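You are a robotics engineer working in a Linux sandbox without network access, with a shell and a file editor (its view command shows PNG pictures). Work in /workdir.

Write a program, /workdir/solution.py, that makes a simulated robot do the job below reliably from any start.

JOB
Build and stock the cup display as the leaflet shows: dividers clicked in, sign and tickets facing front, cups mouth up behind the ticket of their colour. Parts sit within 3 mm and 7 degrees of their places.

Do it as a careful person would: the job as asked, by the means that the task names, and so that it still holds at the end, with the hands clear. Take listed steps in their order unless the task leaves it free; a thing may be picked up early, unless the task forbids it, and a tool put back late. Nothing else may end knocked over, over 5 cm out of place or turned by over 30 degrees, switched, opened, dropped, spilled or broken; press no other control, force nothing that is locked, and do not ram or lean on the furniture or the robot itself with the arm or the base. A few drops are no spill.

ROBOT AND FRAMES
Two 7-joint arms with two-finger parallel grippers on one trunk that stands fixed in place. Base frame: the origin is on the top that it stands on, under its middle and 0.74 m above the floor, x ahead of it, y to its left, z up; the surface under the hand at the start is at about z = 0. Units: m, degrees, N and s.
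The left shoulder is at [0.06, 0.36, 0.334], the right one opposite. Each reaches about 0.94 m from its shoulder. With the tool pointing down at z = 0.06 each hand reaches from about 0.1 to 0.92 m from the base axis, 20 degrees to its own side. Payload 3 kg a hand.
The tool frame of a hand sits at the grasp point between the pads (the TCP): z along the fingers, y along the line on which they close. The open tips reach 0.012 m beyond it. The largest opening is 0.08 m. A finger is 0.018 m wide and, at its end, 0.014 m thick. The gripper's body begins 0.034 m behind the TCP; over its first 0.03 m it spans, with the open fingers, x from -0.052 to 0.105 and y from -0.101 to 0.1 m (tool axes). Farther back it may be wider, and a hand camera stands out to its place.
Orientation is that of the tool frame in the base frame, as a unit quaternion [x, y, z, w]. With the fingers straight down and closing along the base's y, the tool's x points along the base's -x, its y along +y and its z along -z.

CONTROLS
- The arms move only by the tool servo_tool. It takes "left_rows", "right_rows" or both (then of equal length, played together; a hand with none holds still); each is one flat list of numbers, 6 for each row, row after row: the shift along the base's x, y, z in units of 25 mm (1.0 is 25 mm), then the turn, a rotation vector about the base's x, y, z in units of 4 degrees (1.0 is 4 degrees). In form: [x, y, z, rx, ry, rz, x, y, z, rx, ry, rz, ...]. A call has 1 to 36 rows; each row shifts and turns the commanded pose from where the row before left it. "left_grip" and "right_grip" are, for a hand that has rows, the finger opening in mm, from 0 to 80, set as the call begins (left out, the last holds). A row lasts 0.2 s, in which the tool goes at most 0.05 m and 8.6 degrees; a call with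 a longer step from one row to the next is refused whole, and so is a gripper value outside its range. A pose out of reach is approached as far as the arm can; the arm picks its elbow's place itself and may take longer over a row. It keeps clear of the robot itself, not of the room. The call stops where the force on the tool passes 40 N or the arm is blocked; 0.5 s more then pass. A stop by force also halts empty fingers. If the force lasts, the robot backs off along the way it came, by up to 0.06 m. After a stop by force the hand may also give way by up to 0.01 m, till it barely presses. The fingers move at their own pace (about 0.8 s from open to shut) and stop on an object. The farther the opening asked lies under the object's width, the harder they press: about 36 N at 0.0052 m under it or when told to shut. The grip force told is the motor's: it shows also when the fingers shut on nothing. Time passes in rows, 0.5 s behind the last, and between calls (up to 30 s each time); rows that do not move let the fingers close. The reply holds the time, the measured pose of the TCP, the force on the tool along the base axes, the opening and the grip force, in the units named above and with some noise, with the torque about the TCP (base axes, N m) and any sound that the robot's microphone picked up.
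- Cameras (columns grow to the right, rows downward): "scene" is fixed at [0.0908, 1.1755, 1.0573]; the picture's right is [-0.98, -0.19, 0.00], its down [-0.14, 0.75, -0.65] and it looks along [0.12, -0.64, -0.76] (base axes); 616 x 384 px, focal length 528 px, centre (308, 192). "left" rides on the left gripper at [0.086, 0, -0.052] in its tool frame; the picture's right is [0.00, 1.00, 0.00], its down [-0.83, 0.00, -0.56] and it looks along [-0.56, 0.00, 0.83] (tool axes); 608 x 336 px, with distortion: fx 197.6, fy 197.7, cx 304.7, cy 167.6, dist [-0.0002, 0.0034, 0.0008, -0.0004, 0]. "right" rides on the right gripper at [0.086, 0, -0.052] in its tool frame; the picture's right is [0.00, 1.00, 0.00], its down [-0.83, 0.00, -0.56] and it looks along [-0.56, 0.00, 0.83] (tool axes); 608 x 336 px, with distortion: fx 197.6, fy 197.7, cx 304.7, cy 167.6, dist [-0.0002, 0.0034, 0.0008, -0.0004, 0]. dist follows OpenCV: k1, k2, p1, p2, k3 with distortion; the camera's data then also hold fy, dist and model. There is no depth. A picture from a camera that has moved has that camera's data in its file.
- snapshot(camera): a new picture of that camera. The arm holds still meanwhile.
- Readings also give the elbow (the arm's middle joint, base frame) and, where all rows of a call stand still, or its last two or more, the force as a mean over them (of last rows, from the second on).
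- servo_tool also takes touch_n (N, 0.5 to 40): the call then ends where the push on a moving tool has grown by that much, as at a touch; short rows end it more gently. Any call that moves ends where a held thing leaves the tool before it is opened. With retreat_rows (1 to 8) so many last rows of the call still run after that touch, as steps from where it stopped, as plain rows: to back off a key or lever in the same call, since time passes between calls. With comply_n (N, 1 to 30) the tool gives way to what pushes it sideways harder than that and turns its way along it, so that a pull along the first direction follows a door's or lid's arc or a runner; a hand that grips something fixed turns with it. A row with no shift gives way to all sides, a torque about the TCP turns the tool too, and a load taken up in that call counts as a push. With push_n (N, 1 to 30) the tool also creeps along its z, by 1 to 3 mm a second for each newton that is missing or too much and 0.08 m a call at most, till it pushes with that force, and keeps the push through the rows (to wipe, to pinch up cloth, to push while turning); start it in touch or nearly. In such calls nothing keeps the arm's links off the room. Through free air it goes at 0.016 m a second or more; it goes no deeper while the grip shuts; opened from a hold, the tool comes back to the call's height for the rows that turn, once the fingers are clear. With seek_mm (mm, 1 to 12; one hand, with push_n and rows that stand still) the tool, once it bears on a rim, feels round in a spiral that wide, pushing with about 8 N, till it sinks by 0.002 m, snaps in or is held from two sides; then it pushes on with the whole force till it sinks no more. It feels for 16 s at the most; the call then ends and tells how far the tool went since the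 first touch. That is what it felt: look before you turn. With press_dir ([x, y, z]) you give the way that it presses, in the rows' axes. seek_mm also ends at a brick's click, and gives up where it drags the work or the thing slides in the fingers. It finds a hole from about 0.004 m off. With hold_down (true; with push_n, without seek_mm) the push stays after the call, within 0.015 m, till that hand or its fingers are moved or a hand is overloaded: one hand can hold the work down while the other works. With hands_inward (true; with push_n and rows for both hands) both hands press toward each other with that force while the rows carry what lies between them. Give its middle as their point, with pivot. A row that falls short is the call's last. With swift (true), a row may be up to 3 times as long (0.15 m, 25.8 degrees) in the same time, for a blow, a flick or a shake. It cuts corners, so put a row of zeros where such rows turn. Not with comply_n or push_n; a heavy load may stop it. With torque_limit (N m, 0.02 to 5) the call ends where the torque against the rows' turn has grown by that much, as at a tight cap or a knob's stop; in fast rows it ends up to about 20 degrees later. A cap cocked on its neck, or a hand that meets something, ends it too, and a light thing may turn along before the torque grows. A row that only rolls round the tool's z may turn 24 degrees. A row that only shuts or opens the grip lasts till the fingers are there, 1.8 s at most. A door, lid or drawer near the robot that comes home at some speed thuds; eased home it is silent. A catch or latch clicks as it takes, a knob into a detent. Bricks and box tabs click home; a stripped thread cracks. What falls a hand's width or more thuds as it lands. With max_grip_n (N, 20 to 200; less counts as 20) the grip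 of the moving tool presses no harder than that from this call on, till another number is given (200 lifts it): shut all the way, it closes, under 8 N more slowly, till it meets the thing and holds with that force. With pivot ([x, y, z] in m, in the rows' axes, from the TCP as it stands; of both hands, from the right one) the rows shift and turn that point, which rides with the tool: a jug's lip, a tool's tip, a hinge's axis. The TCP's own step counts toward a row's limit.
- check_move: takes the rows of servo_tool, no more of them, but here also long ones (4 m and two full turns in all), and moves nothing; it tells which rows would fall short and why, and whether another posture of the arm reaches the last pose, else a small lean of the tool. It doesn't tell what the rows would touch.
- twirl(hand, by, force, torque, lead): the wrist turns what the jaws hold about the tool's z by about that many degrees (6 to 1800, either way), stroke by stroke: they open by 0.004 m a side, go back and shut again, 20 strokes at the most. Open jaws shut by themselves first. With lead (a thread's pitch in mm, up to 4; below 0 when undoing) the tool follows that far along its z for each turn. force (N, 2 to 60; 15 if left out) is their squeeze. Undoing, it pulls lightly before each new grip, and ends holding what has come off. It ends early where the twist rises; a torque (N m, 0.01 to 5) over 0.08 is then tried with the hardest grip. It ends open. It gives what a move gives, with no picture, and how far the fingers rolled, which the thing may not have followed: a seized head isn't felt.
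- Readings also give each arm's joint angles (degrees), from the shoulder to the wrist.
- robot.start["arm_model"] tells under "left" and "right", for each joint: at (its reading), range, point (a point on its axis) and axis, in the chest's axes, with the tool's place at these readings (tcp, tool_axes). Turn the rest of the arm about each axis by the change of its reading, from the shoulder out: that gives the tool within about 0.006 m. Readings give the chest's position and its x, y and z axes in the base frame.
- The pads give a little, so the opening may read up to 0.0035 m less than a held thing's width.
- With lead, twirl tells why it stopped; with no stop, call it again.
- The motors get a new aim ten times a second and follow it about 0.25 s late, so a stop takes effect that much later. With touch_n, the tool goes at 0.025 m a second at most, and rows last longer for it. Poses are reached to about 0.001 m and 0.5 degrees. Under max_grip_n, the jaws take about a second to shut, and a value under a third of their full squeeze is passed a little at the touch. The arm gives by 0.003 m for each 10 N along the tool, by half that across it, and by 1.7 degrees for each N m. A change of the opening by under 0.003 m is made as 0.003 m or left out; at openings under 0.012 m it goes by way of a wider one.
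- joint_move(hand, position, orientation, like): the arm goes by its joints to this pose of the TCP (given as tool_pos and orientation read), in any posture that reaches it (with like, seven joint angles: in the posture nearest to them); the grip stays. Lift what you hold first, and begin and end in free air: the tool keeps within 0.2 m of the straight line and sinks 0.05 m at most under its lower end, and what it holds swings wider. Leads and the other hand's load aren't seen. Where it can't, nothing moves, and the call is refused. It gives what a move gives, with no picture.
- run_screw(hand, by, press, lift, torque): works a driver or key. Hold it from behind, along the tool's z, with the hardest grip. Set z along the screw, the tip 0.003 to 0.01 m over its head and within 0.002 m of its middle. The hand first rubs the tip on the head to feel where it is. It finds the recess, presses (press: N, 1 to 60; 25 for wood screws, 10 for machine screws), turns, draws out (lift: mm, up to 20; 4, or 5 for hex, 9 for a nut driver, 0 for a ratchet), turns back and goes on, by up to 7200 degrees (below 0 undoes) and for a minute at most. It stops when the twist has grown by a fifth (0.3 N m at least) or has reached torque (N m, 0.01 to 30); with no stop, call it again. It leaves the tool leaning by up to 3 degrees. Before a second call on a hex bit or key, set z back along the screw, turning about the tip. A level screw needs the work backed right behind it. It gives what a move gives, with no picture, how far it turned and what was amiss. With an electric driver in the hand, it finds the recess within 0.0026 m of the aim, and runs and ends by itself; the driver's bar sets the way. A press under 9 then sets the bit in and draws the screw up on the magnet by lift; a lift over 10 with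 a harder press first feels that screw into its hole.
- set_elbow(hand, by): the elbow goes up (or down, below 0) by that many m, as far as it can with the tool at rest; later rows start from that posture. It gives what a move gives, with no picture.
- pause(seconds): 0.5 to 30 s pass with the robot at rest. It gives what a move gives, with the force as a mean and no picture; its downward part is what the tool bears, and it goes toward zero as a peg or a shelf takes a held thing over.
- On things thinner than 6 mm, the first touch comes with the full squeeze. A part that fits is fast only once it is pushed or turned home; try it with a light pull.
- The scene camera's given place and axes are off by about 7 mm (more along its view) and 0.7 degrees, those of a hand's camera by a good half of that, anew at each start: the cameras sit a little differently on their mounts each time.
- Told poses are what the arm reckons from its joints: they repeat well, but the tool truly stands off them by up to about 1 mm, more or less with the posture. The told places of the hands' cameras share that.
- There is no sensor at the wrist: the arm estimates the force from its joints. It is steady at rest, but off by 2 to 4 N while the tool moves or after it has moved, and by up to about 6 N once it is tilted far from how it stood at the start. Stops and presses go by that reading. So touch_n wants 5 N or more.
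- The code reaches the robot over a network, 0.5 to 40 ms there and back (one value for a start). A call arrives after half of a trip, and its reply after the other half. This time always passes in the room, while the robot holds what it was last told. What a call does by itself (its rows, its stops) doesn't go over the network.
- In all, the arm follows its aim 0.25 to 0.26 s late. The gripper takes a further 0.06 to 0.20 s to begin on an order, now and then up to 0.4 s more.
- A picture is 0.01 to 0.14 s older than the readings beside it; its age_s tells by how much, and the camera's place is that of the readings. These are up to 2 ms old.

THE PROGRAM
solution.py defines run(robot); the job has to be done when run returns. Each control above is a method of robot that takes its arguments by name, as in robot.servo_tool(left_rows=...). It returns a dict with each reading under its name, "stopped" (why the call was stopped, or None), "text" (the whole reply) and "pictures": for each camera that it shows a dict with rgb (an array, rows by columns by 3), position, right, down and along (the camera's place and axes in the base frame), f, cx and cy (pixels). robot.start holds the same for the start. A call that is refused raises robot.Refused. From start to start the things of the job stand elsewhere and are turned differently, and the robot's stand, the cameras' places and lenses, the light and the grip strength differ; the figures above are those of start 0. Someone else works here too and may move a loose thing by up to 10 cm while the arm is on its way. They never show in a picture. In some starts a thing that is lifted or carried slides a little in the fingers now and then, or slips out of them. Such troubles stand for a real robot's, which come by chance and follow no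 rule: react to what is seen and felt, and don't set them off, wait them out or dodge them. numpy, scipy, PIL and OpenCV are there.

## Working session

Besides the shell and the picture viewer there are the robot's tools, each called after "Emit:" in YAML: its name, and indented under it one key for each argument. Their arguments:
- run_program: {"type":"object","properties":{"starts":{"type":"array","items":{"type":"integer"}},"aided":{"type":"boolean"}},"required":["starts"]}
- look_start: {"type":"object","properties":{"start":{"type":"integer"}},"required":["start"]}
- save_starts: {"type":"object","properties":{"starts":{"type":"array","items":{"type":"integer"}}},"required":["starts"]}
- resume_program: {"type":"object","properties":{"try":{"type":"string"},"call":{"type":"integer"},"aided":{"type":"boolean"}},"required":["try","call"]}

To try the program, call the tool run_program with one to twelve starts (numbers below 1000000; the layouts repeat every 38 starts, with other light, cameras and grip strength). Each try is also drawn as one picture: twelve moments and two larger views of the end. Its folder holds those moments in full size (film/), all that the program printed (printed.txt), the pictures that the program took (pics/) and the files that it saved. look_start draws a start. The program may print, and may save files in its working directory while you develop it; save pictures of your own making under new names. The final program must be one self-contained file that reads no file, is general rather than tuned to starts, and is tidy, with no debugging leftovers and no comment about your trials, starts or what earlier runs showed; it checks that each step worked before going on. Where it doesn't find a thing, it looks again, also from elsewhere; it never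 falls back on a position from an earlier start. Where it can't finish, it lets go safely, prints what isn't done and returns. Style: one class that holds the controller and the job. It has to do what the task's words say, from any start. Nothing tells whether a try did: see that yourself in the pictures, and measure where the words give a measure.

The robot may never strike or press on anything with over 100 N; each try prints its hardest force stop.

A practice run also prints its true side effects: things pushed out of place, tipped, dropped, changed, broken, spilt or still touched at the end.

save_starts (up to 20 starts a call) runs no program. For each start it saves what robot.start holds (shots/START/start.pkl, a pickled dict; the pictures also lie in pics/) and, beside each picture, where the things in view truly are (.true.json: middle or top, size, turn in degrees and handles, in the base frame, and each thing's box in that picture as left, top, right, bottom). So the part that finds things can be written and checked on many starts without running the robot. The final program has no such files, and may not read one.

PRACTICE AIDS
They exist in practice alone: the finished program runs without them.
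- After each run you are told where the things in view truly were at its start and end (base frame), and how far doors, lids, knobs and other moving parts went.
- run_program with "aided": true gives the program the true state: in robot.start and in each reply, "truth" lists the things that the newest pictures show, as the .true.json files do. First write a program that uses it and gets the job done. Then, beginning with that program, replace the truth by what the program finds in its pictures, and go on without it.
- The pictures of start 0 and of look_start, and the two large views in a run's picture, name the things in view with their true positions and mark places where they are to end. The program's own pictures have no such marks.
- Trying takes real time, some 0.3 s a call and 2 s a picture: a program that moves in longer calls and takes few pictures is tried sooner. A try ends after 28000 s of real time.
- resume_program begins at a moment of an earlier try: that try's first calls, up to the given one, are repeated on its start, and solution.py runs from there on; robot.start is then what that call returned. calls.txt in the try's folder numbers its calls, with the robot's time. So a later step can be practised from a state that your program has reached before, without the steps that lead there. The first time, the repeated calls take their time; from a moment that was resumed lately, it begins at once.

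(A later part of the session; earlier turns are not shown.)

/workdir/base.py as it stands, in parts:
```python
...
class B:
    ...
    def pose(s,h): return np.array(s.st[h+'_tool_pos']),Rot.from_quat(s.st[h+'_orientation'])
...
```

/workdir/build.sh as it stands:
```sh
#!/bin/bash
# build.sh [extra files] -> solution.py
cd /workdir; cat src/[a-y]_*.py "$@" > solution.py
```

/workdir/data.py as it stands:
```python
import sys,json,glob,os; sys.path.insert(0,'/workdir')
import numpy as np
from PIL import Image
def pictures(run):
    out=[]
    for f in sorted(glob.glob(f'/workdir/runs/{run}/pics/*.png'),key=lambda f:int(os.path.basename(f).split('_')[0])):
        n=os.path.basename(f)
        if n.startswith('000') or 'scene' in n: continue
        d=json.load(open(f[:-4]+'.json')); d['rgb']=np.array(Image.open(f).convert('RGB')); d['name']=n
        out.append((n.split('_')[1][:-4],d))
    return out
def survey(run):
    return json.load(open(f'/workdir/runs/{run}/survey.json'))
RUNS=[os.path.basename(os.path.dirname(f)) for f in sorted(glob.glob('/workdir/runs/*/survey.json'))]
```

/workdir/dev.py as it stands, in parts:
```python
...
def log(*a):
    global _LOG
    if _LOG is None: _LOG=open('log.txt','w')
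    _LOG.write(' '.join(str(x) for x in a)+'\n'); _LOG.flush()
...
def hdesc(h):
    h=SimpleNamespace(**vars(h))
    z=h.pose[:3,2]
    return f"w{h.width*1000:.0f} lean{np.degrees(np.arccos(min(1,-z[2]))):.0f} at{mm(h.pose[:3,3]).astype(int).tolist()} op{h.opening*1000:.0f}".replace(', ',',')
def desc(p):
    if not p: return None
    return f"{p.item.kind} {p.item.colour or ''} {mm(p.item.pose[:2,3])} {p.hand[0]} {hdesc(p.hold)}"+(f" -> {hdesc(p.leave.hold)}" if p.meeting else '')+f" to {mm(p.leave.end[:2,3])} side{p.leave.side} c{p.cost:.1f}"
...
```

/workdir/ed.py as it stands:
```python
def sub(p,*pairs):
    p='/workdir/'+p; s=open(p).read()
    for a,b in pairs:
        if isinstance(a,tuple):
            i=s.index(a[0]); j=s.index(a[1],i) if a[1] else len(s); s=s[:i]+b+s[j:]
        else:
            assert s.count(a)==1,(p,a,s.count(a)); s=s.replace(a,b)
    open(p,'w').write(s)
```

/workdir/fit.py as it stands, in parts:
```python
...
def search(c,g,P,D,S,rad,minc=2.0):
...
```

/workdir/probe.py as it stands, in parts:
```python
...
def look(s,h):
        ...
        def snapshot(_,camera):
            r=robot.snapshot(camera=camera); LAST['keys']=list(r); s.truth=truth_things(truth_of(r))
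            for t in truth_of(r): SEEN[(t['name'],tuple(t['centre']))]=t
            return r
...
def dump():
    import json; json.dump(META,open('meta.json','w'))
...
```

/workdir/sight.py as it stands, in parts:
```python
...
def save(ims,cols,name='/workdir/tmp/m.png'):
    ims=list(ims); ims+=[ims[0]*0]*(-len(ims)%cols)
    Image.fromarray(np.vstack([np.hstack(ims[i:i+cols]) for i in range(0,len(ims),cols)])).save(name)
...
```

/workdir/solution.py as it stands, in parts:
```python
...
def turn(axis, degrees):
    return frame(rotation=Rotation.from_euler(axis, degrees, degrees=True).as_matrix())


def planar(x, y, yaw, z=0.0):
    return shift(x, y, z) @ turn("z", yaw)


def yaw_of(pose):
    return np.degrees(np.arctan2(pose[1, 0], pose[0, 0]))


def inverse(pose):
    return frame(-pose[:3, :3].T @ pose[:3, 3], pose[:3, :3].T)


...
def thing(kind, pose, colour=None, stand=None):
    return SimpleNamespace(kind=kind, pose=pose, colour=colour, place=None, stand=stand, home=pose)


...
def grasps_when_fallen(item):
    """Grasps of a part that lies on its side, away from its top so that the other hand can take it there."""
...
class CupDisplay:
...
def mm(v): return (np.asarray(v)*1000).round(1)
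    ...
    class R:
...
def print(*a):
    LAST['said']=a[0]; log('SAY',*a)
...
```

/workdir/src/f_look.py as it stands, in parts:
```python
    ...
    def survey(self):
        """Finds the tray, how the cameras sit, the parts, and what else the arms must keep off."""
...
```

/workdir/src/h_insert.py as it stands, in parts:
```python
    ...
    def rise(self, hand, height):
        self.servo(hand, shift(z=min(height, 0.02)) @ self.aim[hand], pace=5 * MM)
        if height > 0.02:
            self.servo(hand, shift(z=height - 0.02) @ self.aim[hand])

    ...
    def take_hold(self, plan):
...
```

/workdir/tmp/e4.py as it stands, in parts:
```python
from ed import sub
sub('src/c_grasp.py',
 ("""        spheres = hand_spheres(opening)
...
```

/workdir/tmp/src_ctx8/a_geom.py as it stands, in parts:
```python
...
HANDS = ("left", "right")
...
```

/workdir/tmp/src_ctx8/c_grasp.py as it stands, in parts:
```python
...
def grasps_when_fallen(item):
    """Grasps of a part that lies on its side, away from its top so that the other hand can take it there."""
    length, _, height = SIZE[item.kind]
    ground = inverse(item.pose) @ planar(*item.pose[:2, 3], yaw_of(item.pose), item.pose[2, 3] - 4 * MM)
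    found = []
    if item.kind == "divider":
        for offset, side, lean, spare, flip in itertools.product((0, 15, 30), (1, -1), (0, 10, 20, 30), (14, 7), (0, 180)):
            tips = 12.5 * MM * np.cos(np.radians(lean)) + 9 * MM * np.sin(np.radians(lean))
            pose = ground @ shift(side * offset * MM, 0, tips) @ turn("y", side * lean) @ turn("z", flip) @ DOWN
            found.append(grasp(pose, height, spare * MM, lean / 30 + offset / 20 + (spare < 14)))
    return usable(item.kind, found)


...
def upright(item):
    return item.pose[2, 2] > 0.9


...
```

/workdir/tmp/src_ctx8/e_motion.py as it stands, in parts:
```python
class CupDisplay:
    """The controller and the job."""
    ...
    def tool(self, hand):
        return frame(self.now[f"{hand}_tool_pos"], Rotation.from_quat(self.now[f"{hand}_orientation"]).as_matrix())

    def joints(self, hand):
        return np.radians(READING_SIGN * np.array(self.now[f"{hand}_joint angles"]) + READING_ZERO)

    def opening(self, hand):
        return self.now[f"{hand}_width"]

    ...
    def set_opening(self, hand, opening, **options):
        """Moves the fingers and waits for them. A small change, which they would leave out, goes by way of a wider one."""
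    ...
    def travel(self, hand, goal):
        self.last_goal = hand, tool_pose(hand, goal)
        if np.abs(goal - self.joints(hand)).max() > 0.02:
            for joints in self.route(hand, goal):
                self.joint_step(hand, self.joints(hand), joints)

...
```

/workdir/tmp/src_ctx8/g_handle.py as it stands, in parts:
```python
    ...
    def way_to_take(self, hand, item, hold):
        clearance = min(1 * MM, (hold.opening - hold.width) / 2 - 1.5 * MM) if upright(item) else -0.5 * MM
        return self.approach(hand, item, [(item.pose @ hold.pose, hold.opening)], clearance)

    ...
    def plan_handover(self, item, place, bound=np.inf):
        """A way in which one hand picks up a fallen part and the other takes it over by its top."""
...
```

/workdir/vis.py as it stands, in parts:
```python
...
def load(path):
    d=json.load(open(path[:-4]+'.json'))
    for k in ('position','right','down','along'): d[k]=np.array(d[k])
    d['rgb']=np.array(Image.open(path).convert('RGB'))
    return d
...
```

```bash
cd /workdir && cat > x4.py <<'E'
def run(robot):
    from PIL import Image
    s=CupDisplay(robot)
    ims=[np.asarray(robot.snapshot(camera=c)['pictures'][c]['rgb']).astype(np.uint8) for c in ('scene','left','right')]
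    W=max(i.shape[1] for i in ims)
    Image.fromarray(np.vstack([np.pad(i,((0,0),(0,W-i.shape[1]),(0,0))) for i in ims])).save('three.png')
    log(s.now['text'])
    import json; json.dump({h:(s.tool(h).tolist(),s.joints(h).tolist(),s.opening(h)) for h in HANDS},open('st.json','w'))
E
./build.sh dev.py x4.py; for r in 035_start32 035_start1 036_start48 036_start47 036_start51; do echo == $r; grep -B4 -A5 -E "along (True|False) \[ ?[3-5]\." runs/$r/log.txt | cut -c1-150 | head -32; done
```

```text
== 035_start32
[156s 222r] divider  [216.9 448.5] l w4 lean36 at[25,0,14] op20 to [301.9 194.9] side1 c2.6
  seen divider [-5.2,-0.1,0.0] y0 t0 share 0.49
    feel False [ 5.5 -0.4  2.1] []
    feel False [-2.1  0.3  4.3] []
    along False [ 5.3 -0.1  5. ]
    feel True [ 5.3 -0.2 11.9] [(0.3, 8)]
    feel True left 5.5 [(0.2, 6)]
    press 67.1 [-1  1 23] ['heard: snap']
  placed divider [0.1,0.1,0.0] y-0 t0 fit [0. 0. 0.] share 0.49 True 
[216s 289r] divider  [252.3 405.4] l w4 lean36 at[15,0,14] op20 to [301.9 264.9] side1 c2.8
  seen divider [-3.3,-0.1,0.0] y0 t0 share 0.52
    feel True [ 5.  -0.7  1.6] [(0.4, 8)]
    feel False [-3.   0.2  4.3] []
    along False [3.7 0.1 4.1]
    feel True [3.1 0.3 9.7] [(2.3, 0), (0.2, 8)]
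    feel True left 5.5 [(0.3, 6)]
    press 67.0 [-3  0 21] ['heard: snap']
  placed divider [0.1,0.1,0.0] y-0 t0 fit [0. 0. 0.] share 0.52 True 
[272s 347r] divider  [294.5 515.8] l w46 lean96 at[45,-9,-1] op60 -> w4 lean0 at[-25,0,14] op20 to [301.9 334.9] side-1 c1.2
== 035_start1
[339s 412r] divider  [302.2 510. ] l w4 lean36 at[25,0,14] op20 to [302.2 435. ] side1 c2.2
  seen divider [-2.0,-0.2,3.0] y1 t3 share 0.48
    feel True [4.8 0.6 1.3] [(0.1, 11)]
    feel False [-3.6 -0.4  4.7] []
    along False [ 3.1 -0.5  4.3]
    feel True [ 3.  -0.1 11.9] [(2.2, 2), (1.6, 4), (0.0, 11)]
    feel True left 5.4 [(-0.1, 9)]
    press 66.9 [-4 -2 25] ['heard: snap']
  placed divider [-0.2,0.0,0.0] y-0 t0 fit [0. 0. 0.] share 0.48 True 
[406s] DROP above stop  [160.3 107.3] r w5 lean0 at[0,0,18] op21 to [226.3 259.9] side-1 c1.0
== 036_start48
  seen ticket [-0.0,1.3,0.0] y0 t0 share 0.49
    feel False [ 5.  -0.2  1.7] []
    feel True [-2.1 -0.1  1.7] [(0.2, 3)]
    feel False [-3.2  1.6  1.8] []
    along True [5.6 1.  1.6]
    feel True [5.3 1.8 1.4] [(0.0, 5)]
SAY Setback: the ticket jams in its slot.
  RECOVER 561s Setback: the ticket jams in its slot.  [('r', array([202.6, 364.7,  52.7]), np.float64(51.4))]
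    feel True left 2.7 [(0.3, 6)]
    missing []
--
[1015s 1293r] sign  [487.7 617.3] l w4 lean0 at[70,0,60] op20 to [383.3 429.4] side1 c1.2
  seen sign [1.3,1.5,0.1] y0 t2 share 0.94
    feel True [ 3.8 -0.4  0.7] [(0.1, 6)]
    feel False [-2.7  0.3  4.3] []
    along True [3.9 0.4 4.1]
    feel True [ 4.2  2.5 10.7] [(0.2, 6)]
  placed sign [0.6,1.3,0.0] y-0 t1 fit [ 0.5  1.2 -0. ] share 0.87 True 
REVIEW [] open 0 seen 13
SAY Not done: red ticket, yellow ticket, green ticket.
end 1080.9 1382 placed 14
== 036_start47
[908s 1166r] sign  [434.8 439.6] r w4 lean12 at[-70,0,60] op20 to [382.8 130. ] side-1 c1.2
  seen sign [-0.2,0.5,0.0] y-0 t2 share 0.93
    feel False [ 4.1 -0.6  0.6] []
    feel False [-2.7 -0.2  4.3] []
    along True [5.  0.3 5.2]
    feel True [ 5.3  1.9 11.3] [(0.4, 3)]
  placed sign [0.0,1.8,0.0] y-0 t1 fit [-0.1  1.5 -0. ] share 0.89 True 
REVIEW [] open 0 seen 16
SAY The display is built and stocked.
end 977.9 1259 placed 17
== 036_start51
[833s 1090r] sign  [455.8 215. ] r w4 lean0 at[70,0,60] op20 to [383.3  30.8] side1 c1.0
  seen sign [-0.7,1.2,0.0] y-1 t2 share 0.94
    feel False [ 4.8 -0.8  0.8] []
    feel False [-3.  -0.2  4.9] []
    along True [4.6 0.  4.5]
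    feel True [ 4.7  2.1 11. ] [(0.0, 5)]
  placed sign [-0.8,2.3,0.0] y-0 t1 fit [-0.3  1.5 -0. ] share 0.88 True 
REVIEW [('s', '[-0.8,2.3,0.0] y-0 t1')] open 0 seen 16
SAY The display is built and stocked.
end 917.1 1193 placed 17
```

Emit:
resume_program:
  try: "042_start50"
  call: 286
  aided: true

```text
start 50: the program ran to its end; ended at 405 s after 3 calls; force stops 0; side effects: cups divider is still touched; picture: runs/043_start50/film.png
truly, at the start (base frame, m): front stop middle [0.246, -0.172, 0.03], turned -95.0 degrees; red price ticket middle [0.192, -0.235, 0.023], turned -95.0 degrees; small red cup middle [0.314, -0.24, 0.03], turned -93.0 degrees; small red cup middle [0.458, -0.336, 0.03], turned -138.0 degrees; front stop middle [0.239, -0.24, 0.03], turned -95.0 degrees; yellow price ticket middle [0.185, -0.303, 0.023], turned -95.0 degrees; small yellow cup middle [0.36, -0.331, 0.03], turned -72.0 degrees; small yellow cup middle [0.45, -0.099, 0.03], turned -88.0 degrees; front stop middle [0.233, -0.307, 0.03], turned -95.0 degrees; green price ticket middle [0.198, -0.167, 0.023], turned -95.0 degrees; small green cup middle [0.337, -0.15, 0.03], turned -38.0 degrees; small green cup middle [0.436, -0.225, 0.03], turned -86.0 degrees; header sign middle [0.426, 0.32, 0.08], turned -101.0 degrees; lane divider middle [0.258, 0.202, 0.023], turned -65.0 degrees; lane divider middle [0.275, 0.258, 0.023], turned -90.0 degrees; lane divider middle [0.292, 0.297, 0.004], turned -85.0 degrees
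truly, at the end (base frame, m): small red cup middle [0.314, -0.24, 0.03], turned -93.0 degrees; small red cup middle [0.458, -0.336, 0.03], turned -138.0 degrees; front stop middle [0.239, -0.24, 0.03], turned -95.0 degrees; yellow price ticket middle [0.185, -0.303, 0.023], turned -95.0 degrees; small yellow cup middle [0.36, -0.331, 0.03], turned -72.0 degrees; small yellow cup middle [0.45, -0.099, 0.03], turned -88.0 degrees; front stop middle [0.233, -0.307, 0.03], turned -95.0 degrees; small green cup middle [0.337, -0.15, 0.03], turned -38.0 degrees; small green cup middle [0.436, -0.225, 0.03], turned -86.0 degrees; header sign middle [0.426, 0.32, 0.08], turned -101.0 degrees; lane divider middle [0.302, -0.075, 0.029], turned -90.0 degrees; lane divider middle [0.302, -0.005, 0.029], turned -90.0 degrees; lane divider middle [0.302, 0.065, 0.029], turned -90.0 degrees; lane divider middle [0.38, 0.0, 0.356], turned -31.0 degrees; display shelf middle [0.295, 0.03, 0.009], turned -90.0 degrees; cup display leaflet middle [0.637, 0.069, 0.133], turned -79.0 degrees
```

View /workdir/runs/043_start50/three.png

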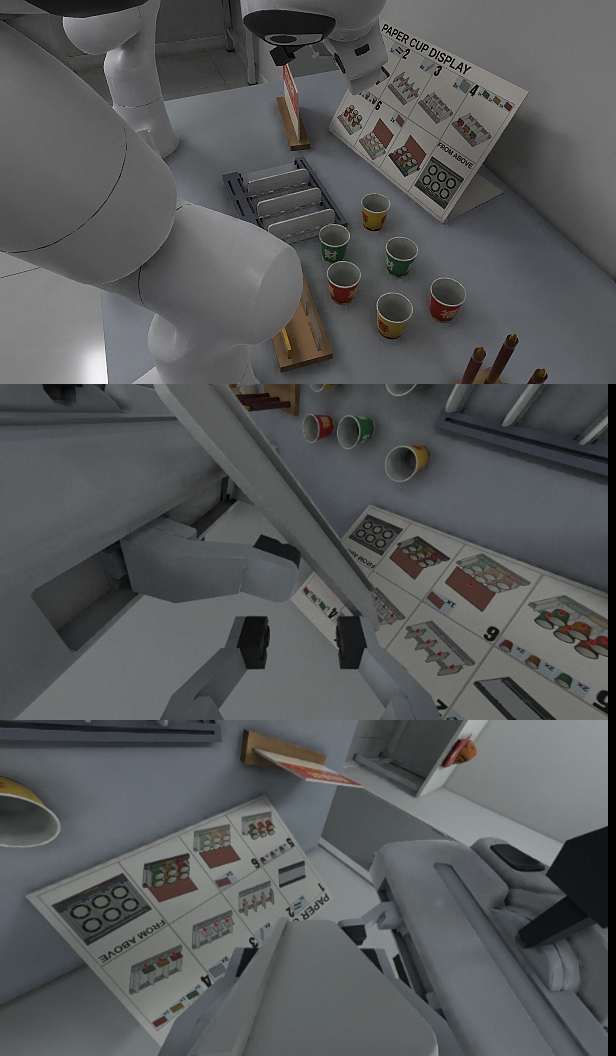

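```bash
cd /workdir && ls runs/043_start50 runs/043_start50/pics | head -20; python3 - <<'E'
import json,numpy as np
from solution import *
st=json.load(open('runs/043_start50/st.json'))
L=np.array(st['left'][0]);R=np.array(st['right'][0])
it=thing('divider',planar(.2117,.3763,0,.004)@turn('x',96))
print('rel taker in giver',mm((inverse(R)@L)[:3,3]),(inverse(R)@L)[:3,:3].round(2))
for h in grasps_when_fallen(it):
    if abs(h.pose[0,3])<.001 and h.opening>.058: 
        P=R@inverse(h.pose); print(mm(h.pose[:3,3]),h.pose[:3,2].round(2),h.pose[:3,0].round(2),round(h.cost,2),'->',mm(P[:3,3]),round(yaw_of(P)),'taker in part',mm((inverse(P)@L)[:3,3]),(inverse(P)@L)[:3,0].round(2))
E
cat runs/043_start50/pics/*right*.true.json 2>/dev/null | head -c 600
```

```text
runs/043_start50:
calls.txt
film
film.png
log.txt
pics
printed.txt
solution.py
st.json
three.png

runs/043_start50/pics:
327_scene.json
327_scene.png
328_left.json
328_left.png
329_right.json
329_right.png
rel taker in giver [-31.2  37.7  27.1] [[ 0.94  0.34 -0.05]
 [-0.02 -0.1  -0.99]
 [-0.34  0.94 -0.09]]
[ 0.   8.5 -0.9] [ 0.   -0.99  0.1 ] [-1. -0.  0.] 0.0 -> [384.1  -3.4 360.4] -2 taker in part [ 31.2 -22.4 -35.6] [-0.94  0.34 -0.02]
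[ 0.   8.5 -0.9] [-0.   -0.99  0.1 ] [ 1. -0.  0.] 0.0 -> [384.1  -3.4 360.4] 178 taker in part [-31.2 -14.5  39.4] [ 0.94  0.33 -0.05]
[ 0.   8.5 -0.9] [ 0.   -0.99  0.1 ] [-1. -0.  0.] 0.0 -> [384.1  -3.4 360.4] -2 taker in part [ 31.2 -22.4 -35.6] [-0.94  0.34 -0.02]
[ 0.   8.5 -0.9] [-0.   -0.99  0.1 ] [ 1. -0.  0.] 0.0 -> [384.1  -3.4 360.4] 178 taker in part [-31.2 -14.5  39.4] [ 0.94  0.33 -0.05]
[ 0.   9.8 -1. ] [-0.17 -0.98  0.1 ] [-0.98  0.17 -0.02] 0.33 -> [386.   -2.5 360.1] -10 taker in part [ 26.1 -26.  -35.2] [-0.87  0.5  -0.04]
[ 0.   9.8 -1. ] [-0.17 -0.98  0.1 ] [ 0.98 -0.17  0.02] 0.33 -> [382.7  -2.4 359.1] -174 taker in part [-35.4  -7.4  38.7] [ 0.99  0.17 -0.03]
[ 0.   9.8 -1. ] [ 0.17 -0.98  0.1 ] [-0.98 -0.17  0.02] 0.33 -> [382.7  -2.4 359.1] 6 taker in part [ 35.4 -15.2 -36.3] [-0.99  0.17 -0.  ]
[ 0.   9.8 -1. ] [ 0.17 -0.98  0.1 ] [ 0.98  0.17 -0.02] 0.33 -> [386.   -2.5 360.1] 170 taker in part [-26.1 -18.1  39.8] [ 0.87  0.49 -0.07]
[ 0.  10.8 -1.1] [-0.34 -0.93  0.1 ] [-0.94  0.34 -0.04] 0.67 -> [388.   -2.3 360.4] -19 taker in part [ 20.1 -29.1 -34.9] [-0.77  0.64 -0.05]
[ 0.  10.8 -1.1] [-0.34 -0.93  0.1 ] [ 0.94 -0.34  0.04] 0.67 -> [380.9  -2.  358.2] -167 taker in part [-38.6   0.   37.9] [ 1.   -0.01 -0.02]
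[ 0.  10.8 -1.1] [ 0.34 -0.93  0.1 ] [-0.94 -0.34  0.04] 0.67 -> [380.9  -2.  358.2] 13 taker in part [ 38.6  -7.8 -37.1] [-1.   -0.    0.02]
[ 0.  10.8 -1.1] [ 0.34 -0.93  0.1 ] [ 0.94  0.34 -0.04] 0.67 -> [388.   -2.3 360.4] 161 taker in part [-20.1 -21.2  40.1] [ 0.77  0.63 -0.08]
[ 0.  11.3 -1.2] [-0.5  -0.86  0.09] [-0.87  0.5  -0.05] 1.0 -> [389.8  -2.6 361.3] -29 taker in part [ 13.5 -31.5 -34.6] [-0.65  0.76 -0.06]
[ 0.  11.3 -1.2] [-0.5  -0.86  0.09] [ 0.87 -0.5   0.05] 1.0 -> [379.   -2.2 357.8] -160 taker in part [-40.6   7.4  37.1] [ 0.98 -0.18  0.  ]
[ 0.  11.3 -1.2] [ 0.5  -0.86  0.09] [-0.87 -0.5   0.05] 1.0 -> [379.   -2.2 357.8] 20 taker in part [ 40.6  -0.5 -37.9] [-0.98 -0.17  0.03]
[ 0.  11.3 -1.2] [ 0.5  -0.86  0.09] [ 0.87  0.5  -0.05] 1.0 -> [389.8  -2.6 361.3] 151 taker in part [-13.5 -23.6  40.4] [ 0.65  0.76 -0.1 ]
```

```bash
cd /workdir && grep -h -A4 -E "divider .* w46 " runs/03[4-9]_*/log.txt runs/04*/log.txt | awk '/ w46 /{if(k)print k,r; match($0,/w46 lean[0-9]+ at\[[^]]*\] op[0-9]+/); k=substr($0,RSTART+11,RLENGTH-11); r="ok"} /missed/{r="MISS"} END{print k,r}' | sort | uniq -c
cat > x5.py <<'E'
def run(robot):
    s=CupDisplay(robot)
    try:
        s.survey()
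        item=min((t for t in s.things if t.kind=='divider' and not upright(t)),key=lambda t:t.pose[0,3])
        seen=set()
        for hold in grasps_when_fallen(item):
            for h in HANDS:
                s.known={}
                w=s.way_to_take(h,item,hold)
                if w: log(h,hdesc(hold),'cost',round(hold.cost,2),round(w.cost,2),hold.pose[:3,2].round(2),hold.pose[:3,0].round(2))
        s.known={}; p=s.plan_handover(item,s.places[2]); log(desc(p)); h=p.hand
        s.tag='grip'; s.take_hold(p); s.look(h); s.rise(h,.02); s.look(h); s.rise(h,.05); s.look(h)
        s.travel(h,p.meeting.give); s.look(h)
        s.set_opening(p.leave.hand,.08); s.travel(p.leave.hand,p.meeting.take); s.look(p.leave.hand)
        log(s.joints(h),s.opening(h))
    except BaseException: log('CRASH',_tb.format_exc()[-700:])
    dump()
E
./build.sh dev.py probe.py x5.py; cat sight.py | head -40
```

```text
      3 at[-45,-8,0] op60 ok
      1 at[-45,-9,-1] op53 ok
      4 at[-45,-9,-1] op60 MISS
      3 at[-45,-9,-1] op60 ok
      7 at[0,-10,-1] op60 MISS
      1 at[0,-8,0] op60 ok
      1 at[0,-9,-1] op53 ok
      6 at[0,-9,-1] op60 MISS
      5 at[45,-9,-1] op60 MISS
      7 at[45,-9,-1] op60 ok
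from data import *
from solution import *
import solution as S
def told(d): return frame(d['position'],Rotation.from_matrix(np.array([d[n] for n in ('right','down','along')]).T).as_matrix())
def views_of(run,mounts=None):
    mounts=mounts or {h:CAMERA for h in HANDS}
    V=[]
    for h,d in pictures(run):
        v=view_of(h,d,told(d)@inverse(CAMERA),mounts[h],.08,hand_spheres(.08)); v.rgb=d['rgb']; v.name=d['name']; V.append(v)
    return V
def overlay(v,sets,sc=2,crop=None,gain=1.5):
    im=cv2.resize(np.clip(v.rgb*gain,0,255).astype(np.uint8),None,fx=sc,fy=sc,interpolation=cv2.INTER_CUBIC); allp=[]
    for e,pose in sets:
        m=match(v,e,pose,.002)
        if not m: continue
        p=project(v,apply(pose,m.points)); allp.append(p)
        for q,n,w,o in zip(p,m.normals,m.weight,m.offset):
            t=n[::-1]*(1,-1)*.7; f=lambda a:tuple(np.round(((a+.5)*sc-.5)*16).astype(int))
            cv2.line(im,f(q-t),f(q+t),(0,255,0) if w>.4 and abs(o)<1.3 else (255,0,255),1,cv2.LINE_AA,4)
    if crop:
        c=np.vstack(allp).mean(0) if allp else np.array([304,168]); c=np.clip(c,np.array(crop)/2,np.array([608,336])-np.array(crop)/2)
        x,y=((c-np.array(crop)/2)*sc).astype(int); im=im[y:y+crop[1]*sc,x:x+crop[0]*sc]
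    return im[::-1,::-1]
def save(ims,cols,name='/workdir/tmp/m.png'):
    ims=list(ims); ims+=[ims[0]*0]*(-len(ims)%cols)
    Image.fromarray(np.vstack([np.hstack(ims[i:i+cols]) for i in range(0,len(ims),cols)])).save(name)
import pickle
def cal(run):
    V=views_of(run); calibrated(V); e=looks('tray').edges
    c=candidates(V,e,(.1,-.6),(.6,.8),np.arange(-20,21,2),1); M,tray=calibrated(V,fitted(V,e,c[0][1])); return V,M,tray
def line_offsets(samples):
    "samples: (view, edges, pose); mean outward offset in mm of each model line"
    acc={}
    for v,e,p in samples:
        m=match(v,e,p,.003)
        if not m: continue
        err,own,_=misfit(m,p); E=e[m.seen]
        for r,er,o,w in zip(E,err,own,m.weight):
            t=r[TANGENT]; key=tuple(((r[POINT]-t*dot(r[POINT],t))*1000).round(0)+0.)+tuple(np.abs(t).round(0))
            acc.setdefault(key,[]).append(np.r_[er,w,o[:3]])
```

Emit:
run_program:
  starts: [50]
  aided: true

```text
start 50: the program ran to its end; ended at 139 s after 119 calls; force stops 0; side effects: cups divider is still touched; picture: runs/044_start50/film.png
truly, at the start (base frame, m): front stop middle [0.246, -0.172, 0.03], turned -95.0 degrees; red price ticket middle [0.192, -0.235, 0.023], turned -95.0 degrees; small red cup middle [0.314, -0.24, 0.03], turned -93.0 degrees; small red cup middle [0.458, -0.336, 0.03], turned -138.0 degrees; front stop middle [0.239, -0.24, 0.03], turned -95.0 degrees; yellow price ticket middle [0.185, -0.303, 0.023], turned -95.0 degrees; small yellow cup middle [0.36, -0.331, 0.03], turned -72.0 degrees; small yellow cup middle [0.45, -0.099, 0.03], turned -88.0 degrees; front stop middle [0.233, -0.307, 0.03], turned -95.0 degrees; green price ticket middle [0.198, -0.167, 0.023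], turned -95.0 degrees; small green cup middle [0.337, -0.15, 0.03], turned -38.0 degrees; small green cup middle [0.436, -0.225, 0.03], turned -86.0 degrees; header sign middle [0.426, 0.32, 0.08], turned -101.0 degrees; lane divider middle [0.258, 0.202, 0.023], turned -65.0 degrees; lane divider middle [0.275, 0.258, 0.023], turned -90.0 degrees; lane divider middle [0.292, 0.297, 0.004], turned -85.0 degrees
truly, at the end (base frame, m): small red cup middle [0.314, -0.24, 0.03], turned -93.0 degrees; small red cup middle [0.458, -0.336, 0.03], turned -138.0 degrees; front stop middle [0.239, -0.24, 0.03], turned -95.0 degrees; yellow price ticket middle [0.185, -0.303, 0.023], turned -95.0 degrees; small yellow cup middle [0.36, -0.331, 0.03], turned -72.0 degrees; small yellow cup middle [0.45, -0.099, 0.03], turned -88.0 degrees; front stop middle [0.233, -0.307, 0.03], turned -95.0 degrees; small green cup middle [0.337, -0.15, 0.03], turned -38.0 degrees; small green cup middle [0.436, -0.225, 0.03], turned -86.0 degrees; header sign middle [0.426, 0.32, 0.08], turned -101.0 degrees; lane divider middle [0.258, 0.202, 0.023], turned -65.0 degrees; lane divider middle [0.275, 0.258, 0.023], turned -90.0 degrees; lane divider middle [0.292, 0.297, 0.004], turned -85.0 degrees; lane divider middle [0.379, 0.002, 0.358], turned -23.0 degrees; display shelf middle [0.295, 0.03, 0.009], turned -90.0 degrees; cup display leaflet middle [0.637, 0.069, 0.133], turned -79.0 degrees
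```

```bash
cd /workdir && cut -c1-170 runs/044_start50/log.txt | head -50; python3 - <<'E'
import glob
from PIL import Image
fs=sorted(glob.glob('/workdir/runs/044_start50/pics/*.png'))[-6:]
im=Image.new('RGB',(1216,336*3))
for i,f in enumerate(fs): im.paste(Image.open(f),(608*(i%2),336*(i//2)))
im.save('/workdir/tmp/m.png')
E
```

```text
SURVEY tray [302.2  30.2] -0.09 missing [] maxerr 1.0 unmatched 1 fixtures 81 lying 2 87s 184r
left w46 lean96 at[0,-10,-1] op60 cost 0.67 2.46 [0.34 0.93 0.1 ] [-0.94  0.34  0.04]
right w46 lean96 at[0,-10,-1] op60 cost 0.67 1.17 [0.34 0.93 0.1 ] [-0.94  0.34  0.04]
right w46 lean95 at[0,-11,-1] op60 cost 1.0 1.62 [0.5  0.86 0.09] [-0.87  0.5   0.05]
left w46 lean96 at[-15,-9,-1] op60 cost 1.08 2.36 [0.17 0.98 0.1 ] [-0.98  0.17  0.02]
right w46 lean96 at[-15,-9,-1] op60 cost 1.08 1.39 [0.17 0.98 0.1 ] [-0.98  0.17  0.02]
right w46 lean96 at[-15,-10,-1] op60 cost 1.42 0.99 [0.34 0.93 0.1 ] [-0.94  0.34  0.04]
right w46 lean96 at[-30,-8,0] op60 cost 1.5 1.88 [0.   0.99 0.1 ] [-1.  0.  0.]
left w46 lean96 at[0,-10,-1] op53 cost 1.67 2.46 [0.34 0.93 0.1 ] [-0.94  0.34  0.04]
right w46 lean96 at[0,-10,-1] op53 cost 1.67 1.17 [0.34 0.93 0.1 ] [-0.94  0.34  0.04]
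right w46 lean95 at[-15,-11,-1] op60 cost 1.75 1.62 [0.5  0.86 0.09] [-0.87  0.5   0.05]
left w46 lean96 at[-30,-9,-1] op60 cost 1.83 2.08 [0.17 0.98 0.1 ] [-0.98  0.17  0.02]
right w46 lean96 at[-30,-9,-1] op60 cost 1.83 1.15 [0.17 0.98 0.1 ] [-0.98  0.17  0.02]
right w46 lean95 at[0,-11,-1] op53 cost 2.0 1.62 [0.5  0.86 0.09] [-0.87  0.5   0.05]
left w46 lean96 at[-15,-9,-1] op53 cost 2.08 2.36 [0.17 0.98 0.1 ] [-0.98  0.17  0.02]
right w46 lean96 at[-15,-9,-1] op53 cost 2.08 1.39 [0.17 0.98 0.1 ] [-0.98  0.17  0.02]
right w46 lean96 at[-30,-10,-1] op60 cost 2.17 0.93 [0.34 0.93 0.1 ] [-0.94  0.34  0.04]
right w46 lean96 at[-15,-10,-1] op53 cost 2.42 0.99 [0.34 0.93 0.1 ] [-0.94  0.34  0.04]
right w46 lean96 at[-30,-8,0] op53 cost 2.5 1.88 [0.   0.99 0.1 ] [-1.  0.  0.]
right w46 lean95 at[-30,-11,-1] op60 cost 2.5 1.62 [0.5  0.86 0.09] [-0.87  0.5   0.05]
left w46 lean95 at[-30,-11,-1] op60 cost 2.5 2.11 [0.5  0.86 0.09] [ 0.87 -0.5  -0.05]
right w46 lean95 at[-30,-11,-1] op60 cost 2.5 0.97 [0.5  0.86 0.09] [ 0.87 -0.5  -0.05]
right w46 lean95 at[-15,-11,-1] op53 cost 2.75 1.62 [0.5  0.86 0.09] [-0.87  0.5   0.05]
left w46 lean96 at[-30,-9,-1] op53 cost 2.83 2.08 [0.17 0.98 0.1 ] [-0.98  0.17  0.02]
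right w46 lean96 at[-30,-9,-1] op53 cost 2.83 1.15 [0.17 0.98 0.1 ] [-0.98  0.17  0.02]
right w46 lean96 at[-30,-10,-1] op53 cost 3.17 0.93 [0.34 0.93 0.1 ] [-0.94  0.34  0.04]
right w46 lean95 at[-30,-11,-1] op53 cost 3.5 1.62 [0.5  0.86 0.09] [-0.87  0.5   0.05]
left w46 lean95 at[-30,-11,-1] op53 cost 3.5 2.11 [0.5  0.86 0.09] [ 0.87 -0.5  -0.05]
right w46 lean95 at[-30,-11,-1] op53 cost 3.5 0.97 [0.5  0.86 0.09] [ 0.87 -0.5  -0.05]
divider  [212.7 376.1] r w46 lean96 at[0,-10,-1] op60 -> w4 lean24 at[25,0,21] op20 to [302.2  65.2] side1 c1.8
  seen divider ? share 0.75
    feel True left 4.2 [(0.0, 5)]
[ 0.71383966 -0.46600291  0.11519173 -2.6494098   1.46084058  2.71398699 -0.14835299] 0.0452
```

View /workdir/tmp/m.png

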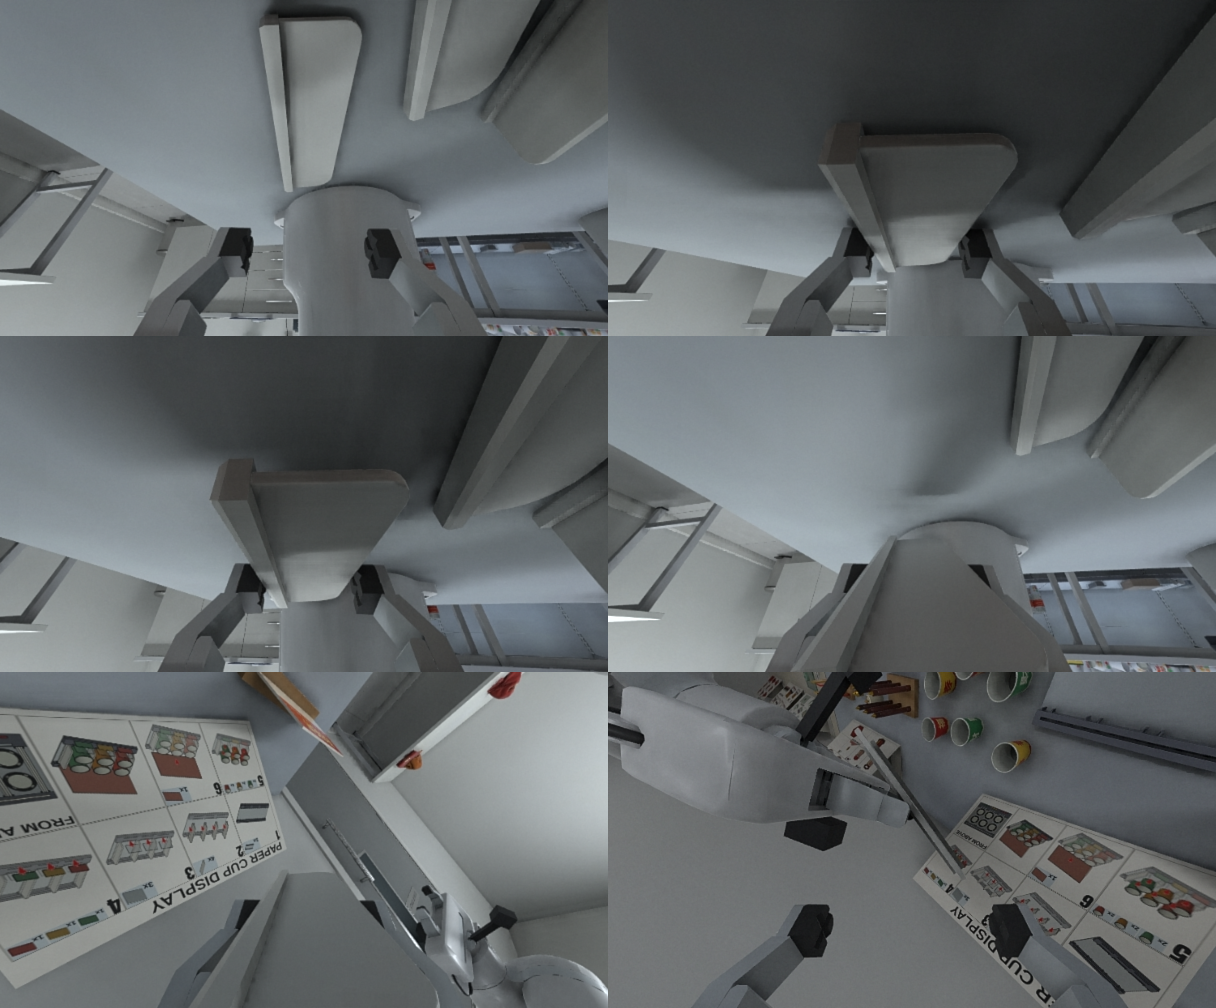

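```bash
cd /workdir && cat plantest.py && python3 - <<'E'
from ed import sub
sub('src/c_grasp.py',('itertools.product((0, 15, 30), (1, -1), (0, 10, 20, 30), (14, 7), (0, 180))','itertools.product((0, 15, 30, 42), (1, -1), (0,), (14, 7), (0, 180))'))
E
./build.sh dev.py && (timeout 560 python3 plantest.py $(seq 0 18) divider > tmp/p1.txt 2>&1 & timeout 560 python3 plantest.py $(seq 19 37) divider > tmp/p2.txt 2>&1; wait); cat tmp/p1.txt tmp/p2.txt | cut -c1-200
```

```text
import sys,json,time; sys.path.insert(0,'/workdir')
from solution import *
import solution as S, mock
def load_truth(k):
    T={}
    for c in ['scene','left','right']:
        for t in json.load(open(f'/workdir/shots/{k}/pics/000_{c}.true.json'))['things']: T[(t['name'],tuple(t['centre']))]=t
    return list(T.values())
def tray_y(things):
    c=sorted((t for t in things if t.kind=='cup' and t.colour=='green'),key=lambda t:t.pose[0,3])[0]
    return .33+round((c.pose[1,3]-.148)/.05)*.05
verbose='-v' in sys.argv
for k in [int(a) for a in sys.argv[1:] if a.isdigit()]:
    m=mock.Mock(S,k); s=CupDisplay(m); s.fixtures=[TABLE,*WALLS]; s.things=complete(truth_things(load_truth(k))); y=tray_y(s.things)
    s.tray=thing('tray',planar(.302,y,0)); s.things.append(s.tray); s.places=places_in(s.tray.pose); s.park('left'); s.park('right'); t0=time.time()
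    s.fixtures+=[solid(shift(.615,y+.1,.133)@turn('y',35.6)@shift(.05),(.06,.22,.17))]
    out=[]
    only=[a for a in sys.argv if a in SIZE]
    for kind in KIT:
        o=[]
        if only and kind not in only: s.things=[t for t in s.things if t.kind!=kind or list(KIT).index(kind)>list(KIT).index(only[0])]
        while (not only or kind in only) and any(t.kind==kind and not t.place for t in s.things):
            rack=[t for t in s.things if t.kind=='rack'][0]; d=kind in('stop','ticket') and s.plan_drag(rack)
            if d: o.append(f'DRAG{mm(d.step[:2])}'); s.move_stand(rack,frame(d.step)@rack.pose)
            try: p=s.plan_next(kind)
            except RuntimeError as e:
                o.append('FAIL'); s.things=[t for t in s.things if t.kind!=kind or t.place]; break
            if verbose: print(desc(p),round(time.time()-t0))
            p.item.pose=p.leave.end; p.item.stand=None
            if any(p.place is q for q in s.places): p.place.item=p.item; p.item.place=p.place; o.append(('H' if p.meeting else '')+('e' if p.leave.hold.drop else '')+'%.1f'%p.cost)
            else: o.append('stand')
        for q in s.places:
            if q.kind==kind and not q.item and not (only and list(KIT).index(kind)>list(KIT).index(only[0])): q.item=thing(kind,q.pose,q.colour); q.item.place=q; s.things.append(q.item)
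        out.append(kind[0]+':'+','.join(o))
    print(k,'y%.2f'%y,' '.join(out),'t',round(time.time()-t0),flush=True)
0 y0.33 d:2.0,2.3,3.7 s: t: c: s: t 9
1 y0.33 d:2.0,2.5,H3.0 s: t: c: s: t 5
2 y0.33 d:2.7,3.3,2.6 s: t: c: s: t 11
3 y0.13 d:1.9,1.1,H2.2 s: t: c: s: t 1
4 y-0.02 d:1.4,1.9,0.9 s: t: c: s: t 3
5 y0.13 d:0.9,1.0,2.7 s: t: c: s: t 2
6 y-0.07 d:1.1,1.4,H1.0 s: t: c: s: t 1
7 y0.03 d:1.2,1.0,1.0,2.9 s: t: c: s: t 2
8 y0.43 d:2.5,2.4,2.3 s: t: c: s: t 6
9 y0.13 d:0.9,1.0,2.4 s: t: c: s: t 1
10 y0.43 d:2.5,3.3,2.6 s: t: c: s: t 7
11 y0.18 d:1.9,2.0,2.1,3.8 s: t: c: s: t 7
12 y0.03 d:1.2,1.0,H1.1 s: t: c: s: t 0
13 y0.03 d:1.2,0.9,1.1,1.3 s: t: c: s: t 1
14 y0.13 d:1.0,1.0,1.9 s: t: c: s: t 1
15 y0.43 d:2.5,2.5,2.3,1.8 s: t: c: s: t 10
16 y0.33 d:2.0,2.8,3.8 s: t: c: s: t 9
17 y0.13 d:1.1,1.1,2.5 s: t: c: s: t 2
18 y0.33 d:1.8,2.1,3.4 s: t: c: s: t 5
19 y0.13 d:1.1,2.5,H1.8 s: t: c: s: t 2
20 y0.33 d:2.0,2.3,2.4 s: t: c: s: t 7
21 y0.23 d:1.3,2.6,3.5 s: t: c: s: t 7
22 y0.33 d:2.0,2.4,3.2 s: t: c: s: t 6
23 y0.33 d:2.0,2.3,4.5 s: t: c: s: t 7
24 y0.33 d:1.9,2.3,2.9 s: t: c: s: t 5
25 y0.43 d:2.5,3.2,2.8 s: t: c: s: t 8
26 y0.33 d:2.1,2.3,3.9 s: t: c: s: t 6
27 y-0.07 d:1.8,H1.1 s: t: c: s: t 1
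28 y-0.07 d:1.6,1.4,1.0 s: t: c: s: t 1
29 y-0.07 d:1.9,1.4,1.0 s: t: c: s: t 1
30 y0.33 d:2.0,2.4,3.5,4.9 s: t: c: s: t 12
31 y0.33 d:2.2,2.5,3.7 s: t: c: s: t 8
32 y0.23 d:1.9,2.8,2.5,H2.7 s: t: c: s: t 12
33 y0.03 d:1.2,1.0,1.0 s: t: c: s: t 0
34 y0.43 d:2.7,3.3,3.4 s: t: c: s: t 8
35 y0.03 d:1.2,1.0,0.9,1.4 s: t: c: s: t 0
36 y0.03 d:1.3,1.0,0.9 s: t: c: s: t 0
37 y0.03 d:1.2,1.0,0.9 s: t: c: s: t 0
```

```bash
cd /workdir && python3 - <<'E'
import glob,json,re
have={}
for f in sorted(glob.glob('runs/0[3-9]*/meta.json')):
    k=int(re.search(r'start(\d+)',f).group(1))%38
    try: M=json.load(open(f))
    except Exception: continue
    for m in M:
        if isinstance(m,dict) and len(m.get('things',[]))>=20 and not any(t[3] for t in m['things']):
            have[k]=(f,sum(t[0]=='divider' and t[2][2][2]<.5 for t in m['things'])); break
print({k:have[k][1] for k in sorted(have)}); print([k for k in range(38) if k not in have])
E
ls runs | grep -E "^0(2[5-9]|3[0-3])" | sed 's/_start.*//' | uniq -c; cat smoke.py | head -50
```

```text
{0: 0, 1: 1, 2: 0, 3: 1, 4: 0, 5: 0, 6: 1, 7: 0, 8: 0, 9: 0, 10: 0, 11: 0, 12: 2, 13: 0, 14: 0, 15: 0, 16: 0, 17: 0, 19: 1, 20: 0, 25: 1, 26: 0, 27: 1, 32: 1, 33: 1}
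[18, 21, 22, 23, 24, 28, 29, 30, 31, 34, 35, 36, 37]
      1 025
      1 026
      1 027
      1 028
      6 029
      6 030
     12 031
      1 032
      1 033
"smoke.py run start: kinematic mock that replays the nearest recorded picture"
import sys,os,inspect; sys.path.insert(0,'/workdir')
import numpy as np, solution as S, mock, data
from sight import told
class M(mock.Mock):
    def snapshot(s,camera):
        T=S.tool_pose(camera,s.q[camera])@S.CAMERA
        d=min((d for h,d in s.P if h==camera),key=lambda d:np.abs(told(d)-T).sum()+int(d["name"].split("_")[0])*2e-4); '-v' in sys.argv and print(camera,T[:3,3].round(3),told(d)[:3,3].round(3),np.abs(told(d)-T).sum().round(3)); return {'pictures':{camera:d}}
    def servo_tool(s,**k):
        for h in S.HANDS:
            if k.get(h+'_grip')==0:
                f=next((f.frame for f in inspect.stack(0) if f.function=='grip'),None)
                if f: k[h+'_grip']=f.f_locals['hold'].width*1000
        s.st['time_s']+=1
        if k.get('touch_n')==5 and np.random.rand()<.3:
            return s.out('touch')
        r=super().servo_tool(**k); r['text']='heard: snap' if k.get('rest',1) and np.random.rand()<.3 else ''; return r
np.random.seed(1); os.makedirs('/workdir/tmp/smoke',exist_ok=True); os.chdir('/workdir/tmp/smoke')
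m=M(S,int(sys.argv[2])); m.P=data.pictures(sys.argv[1]); S.LIMIT=1e9; S.run(m)
```

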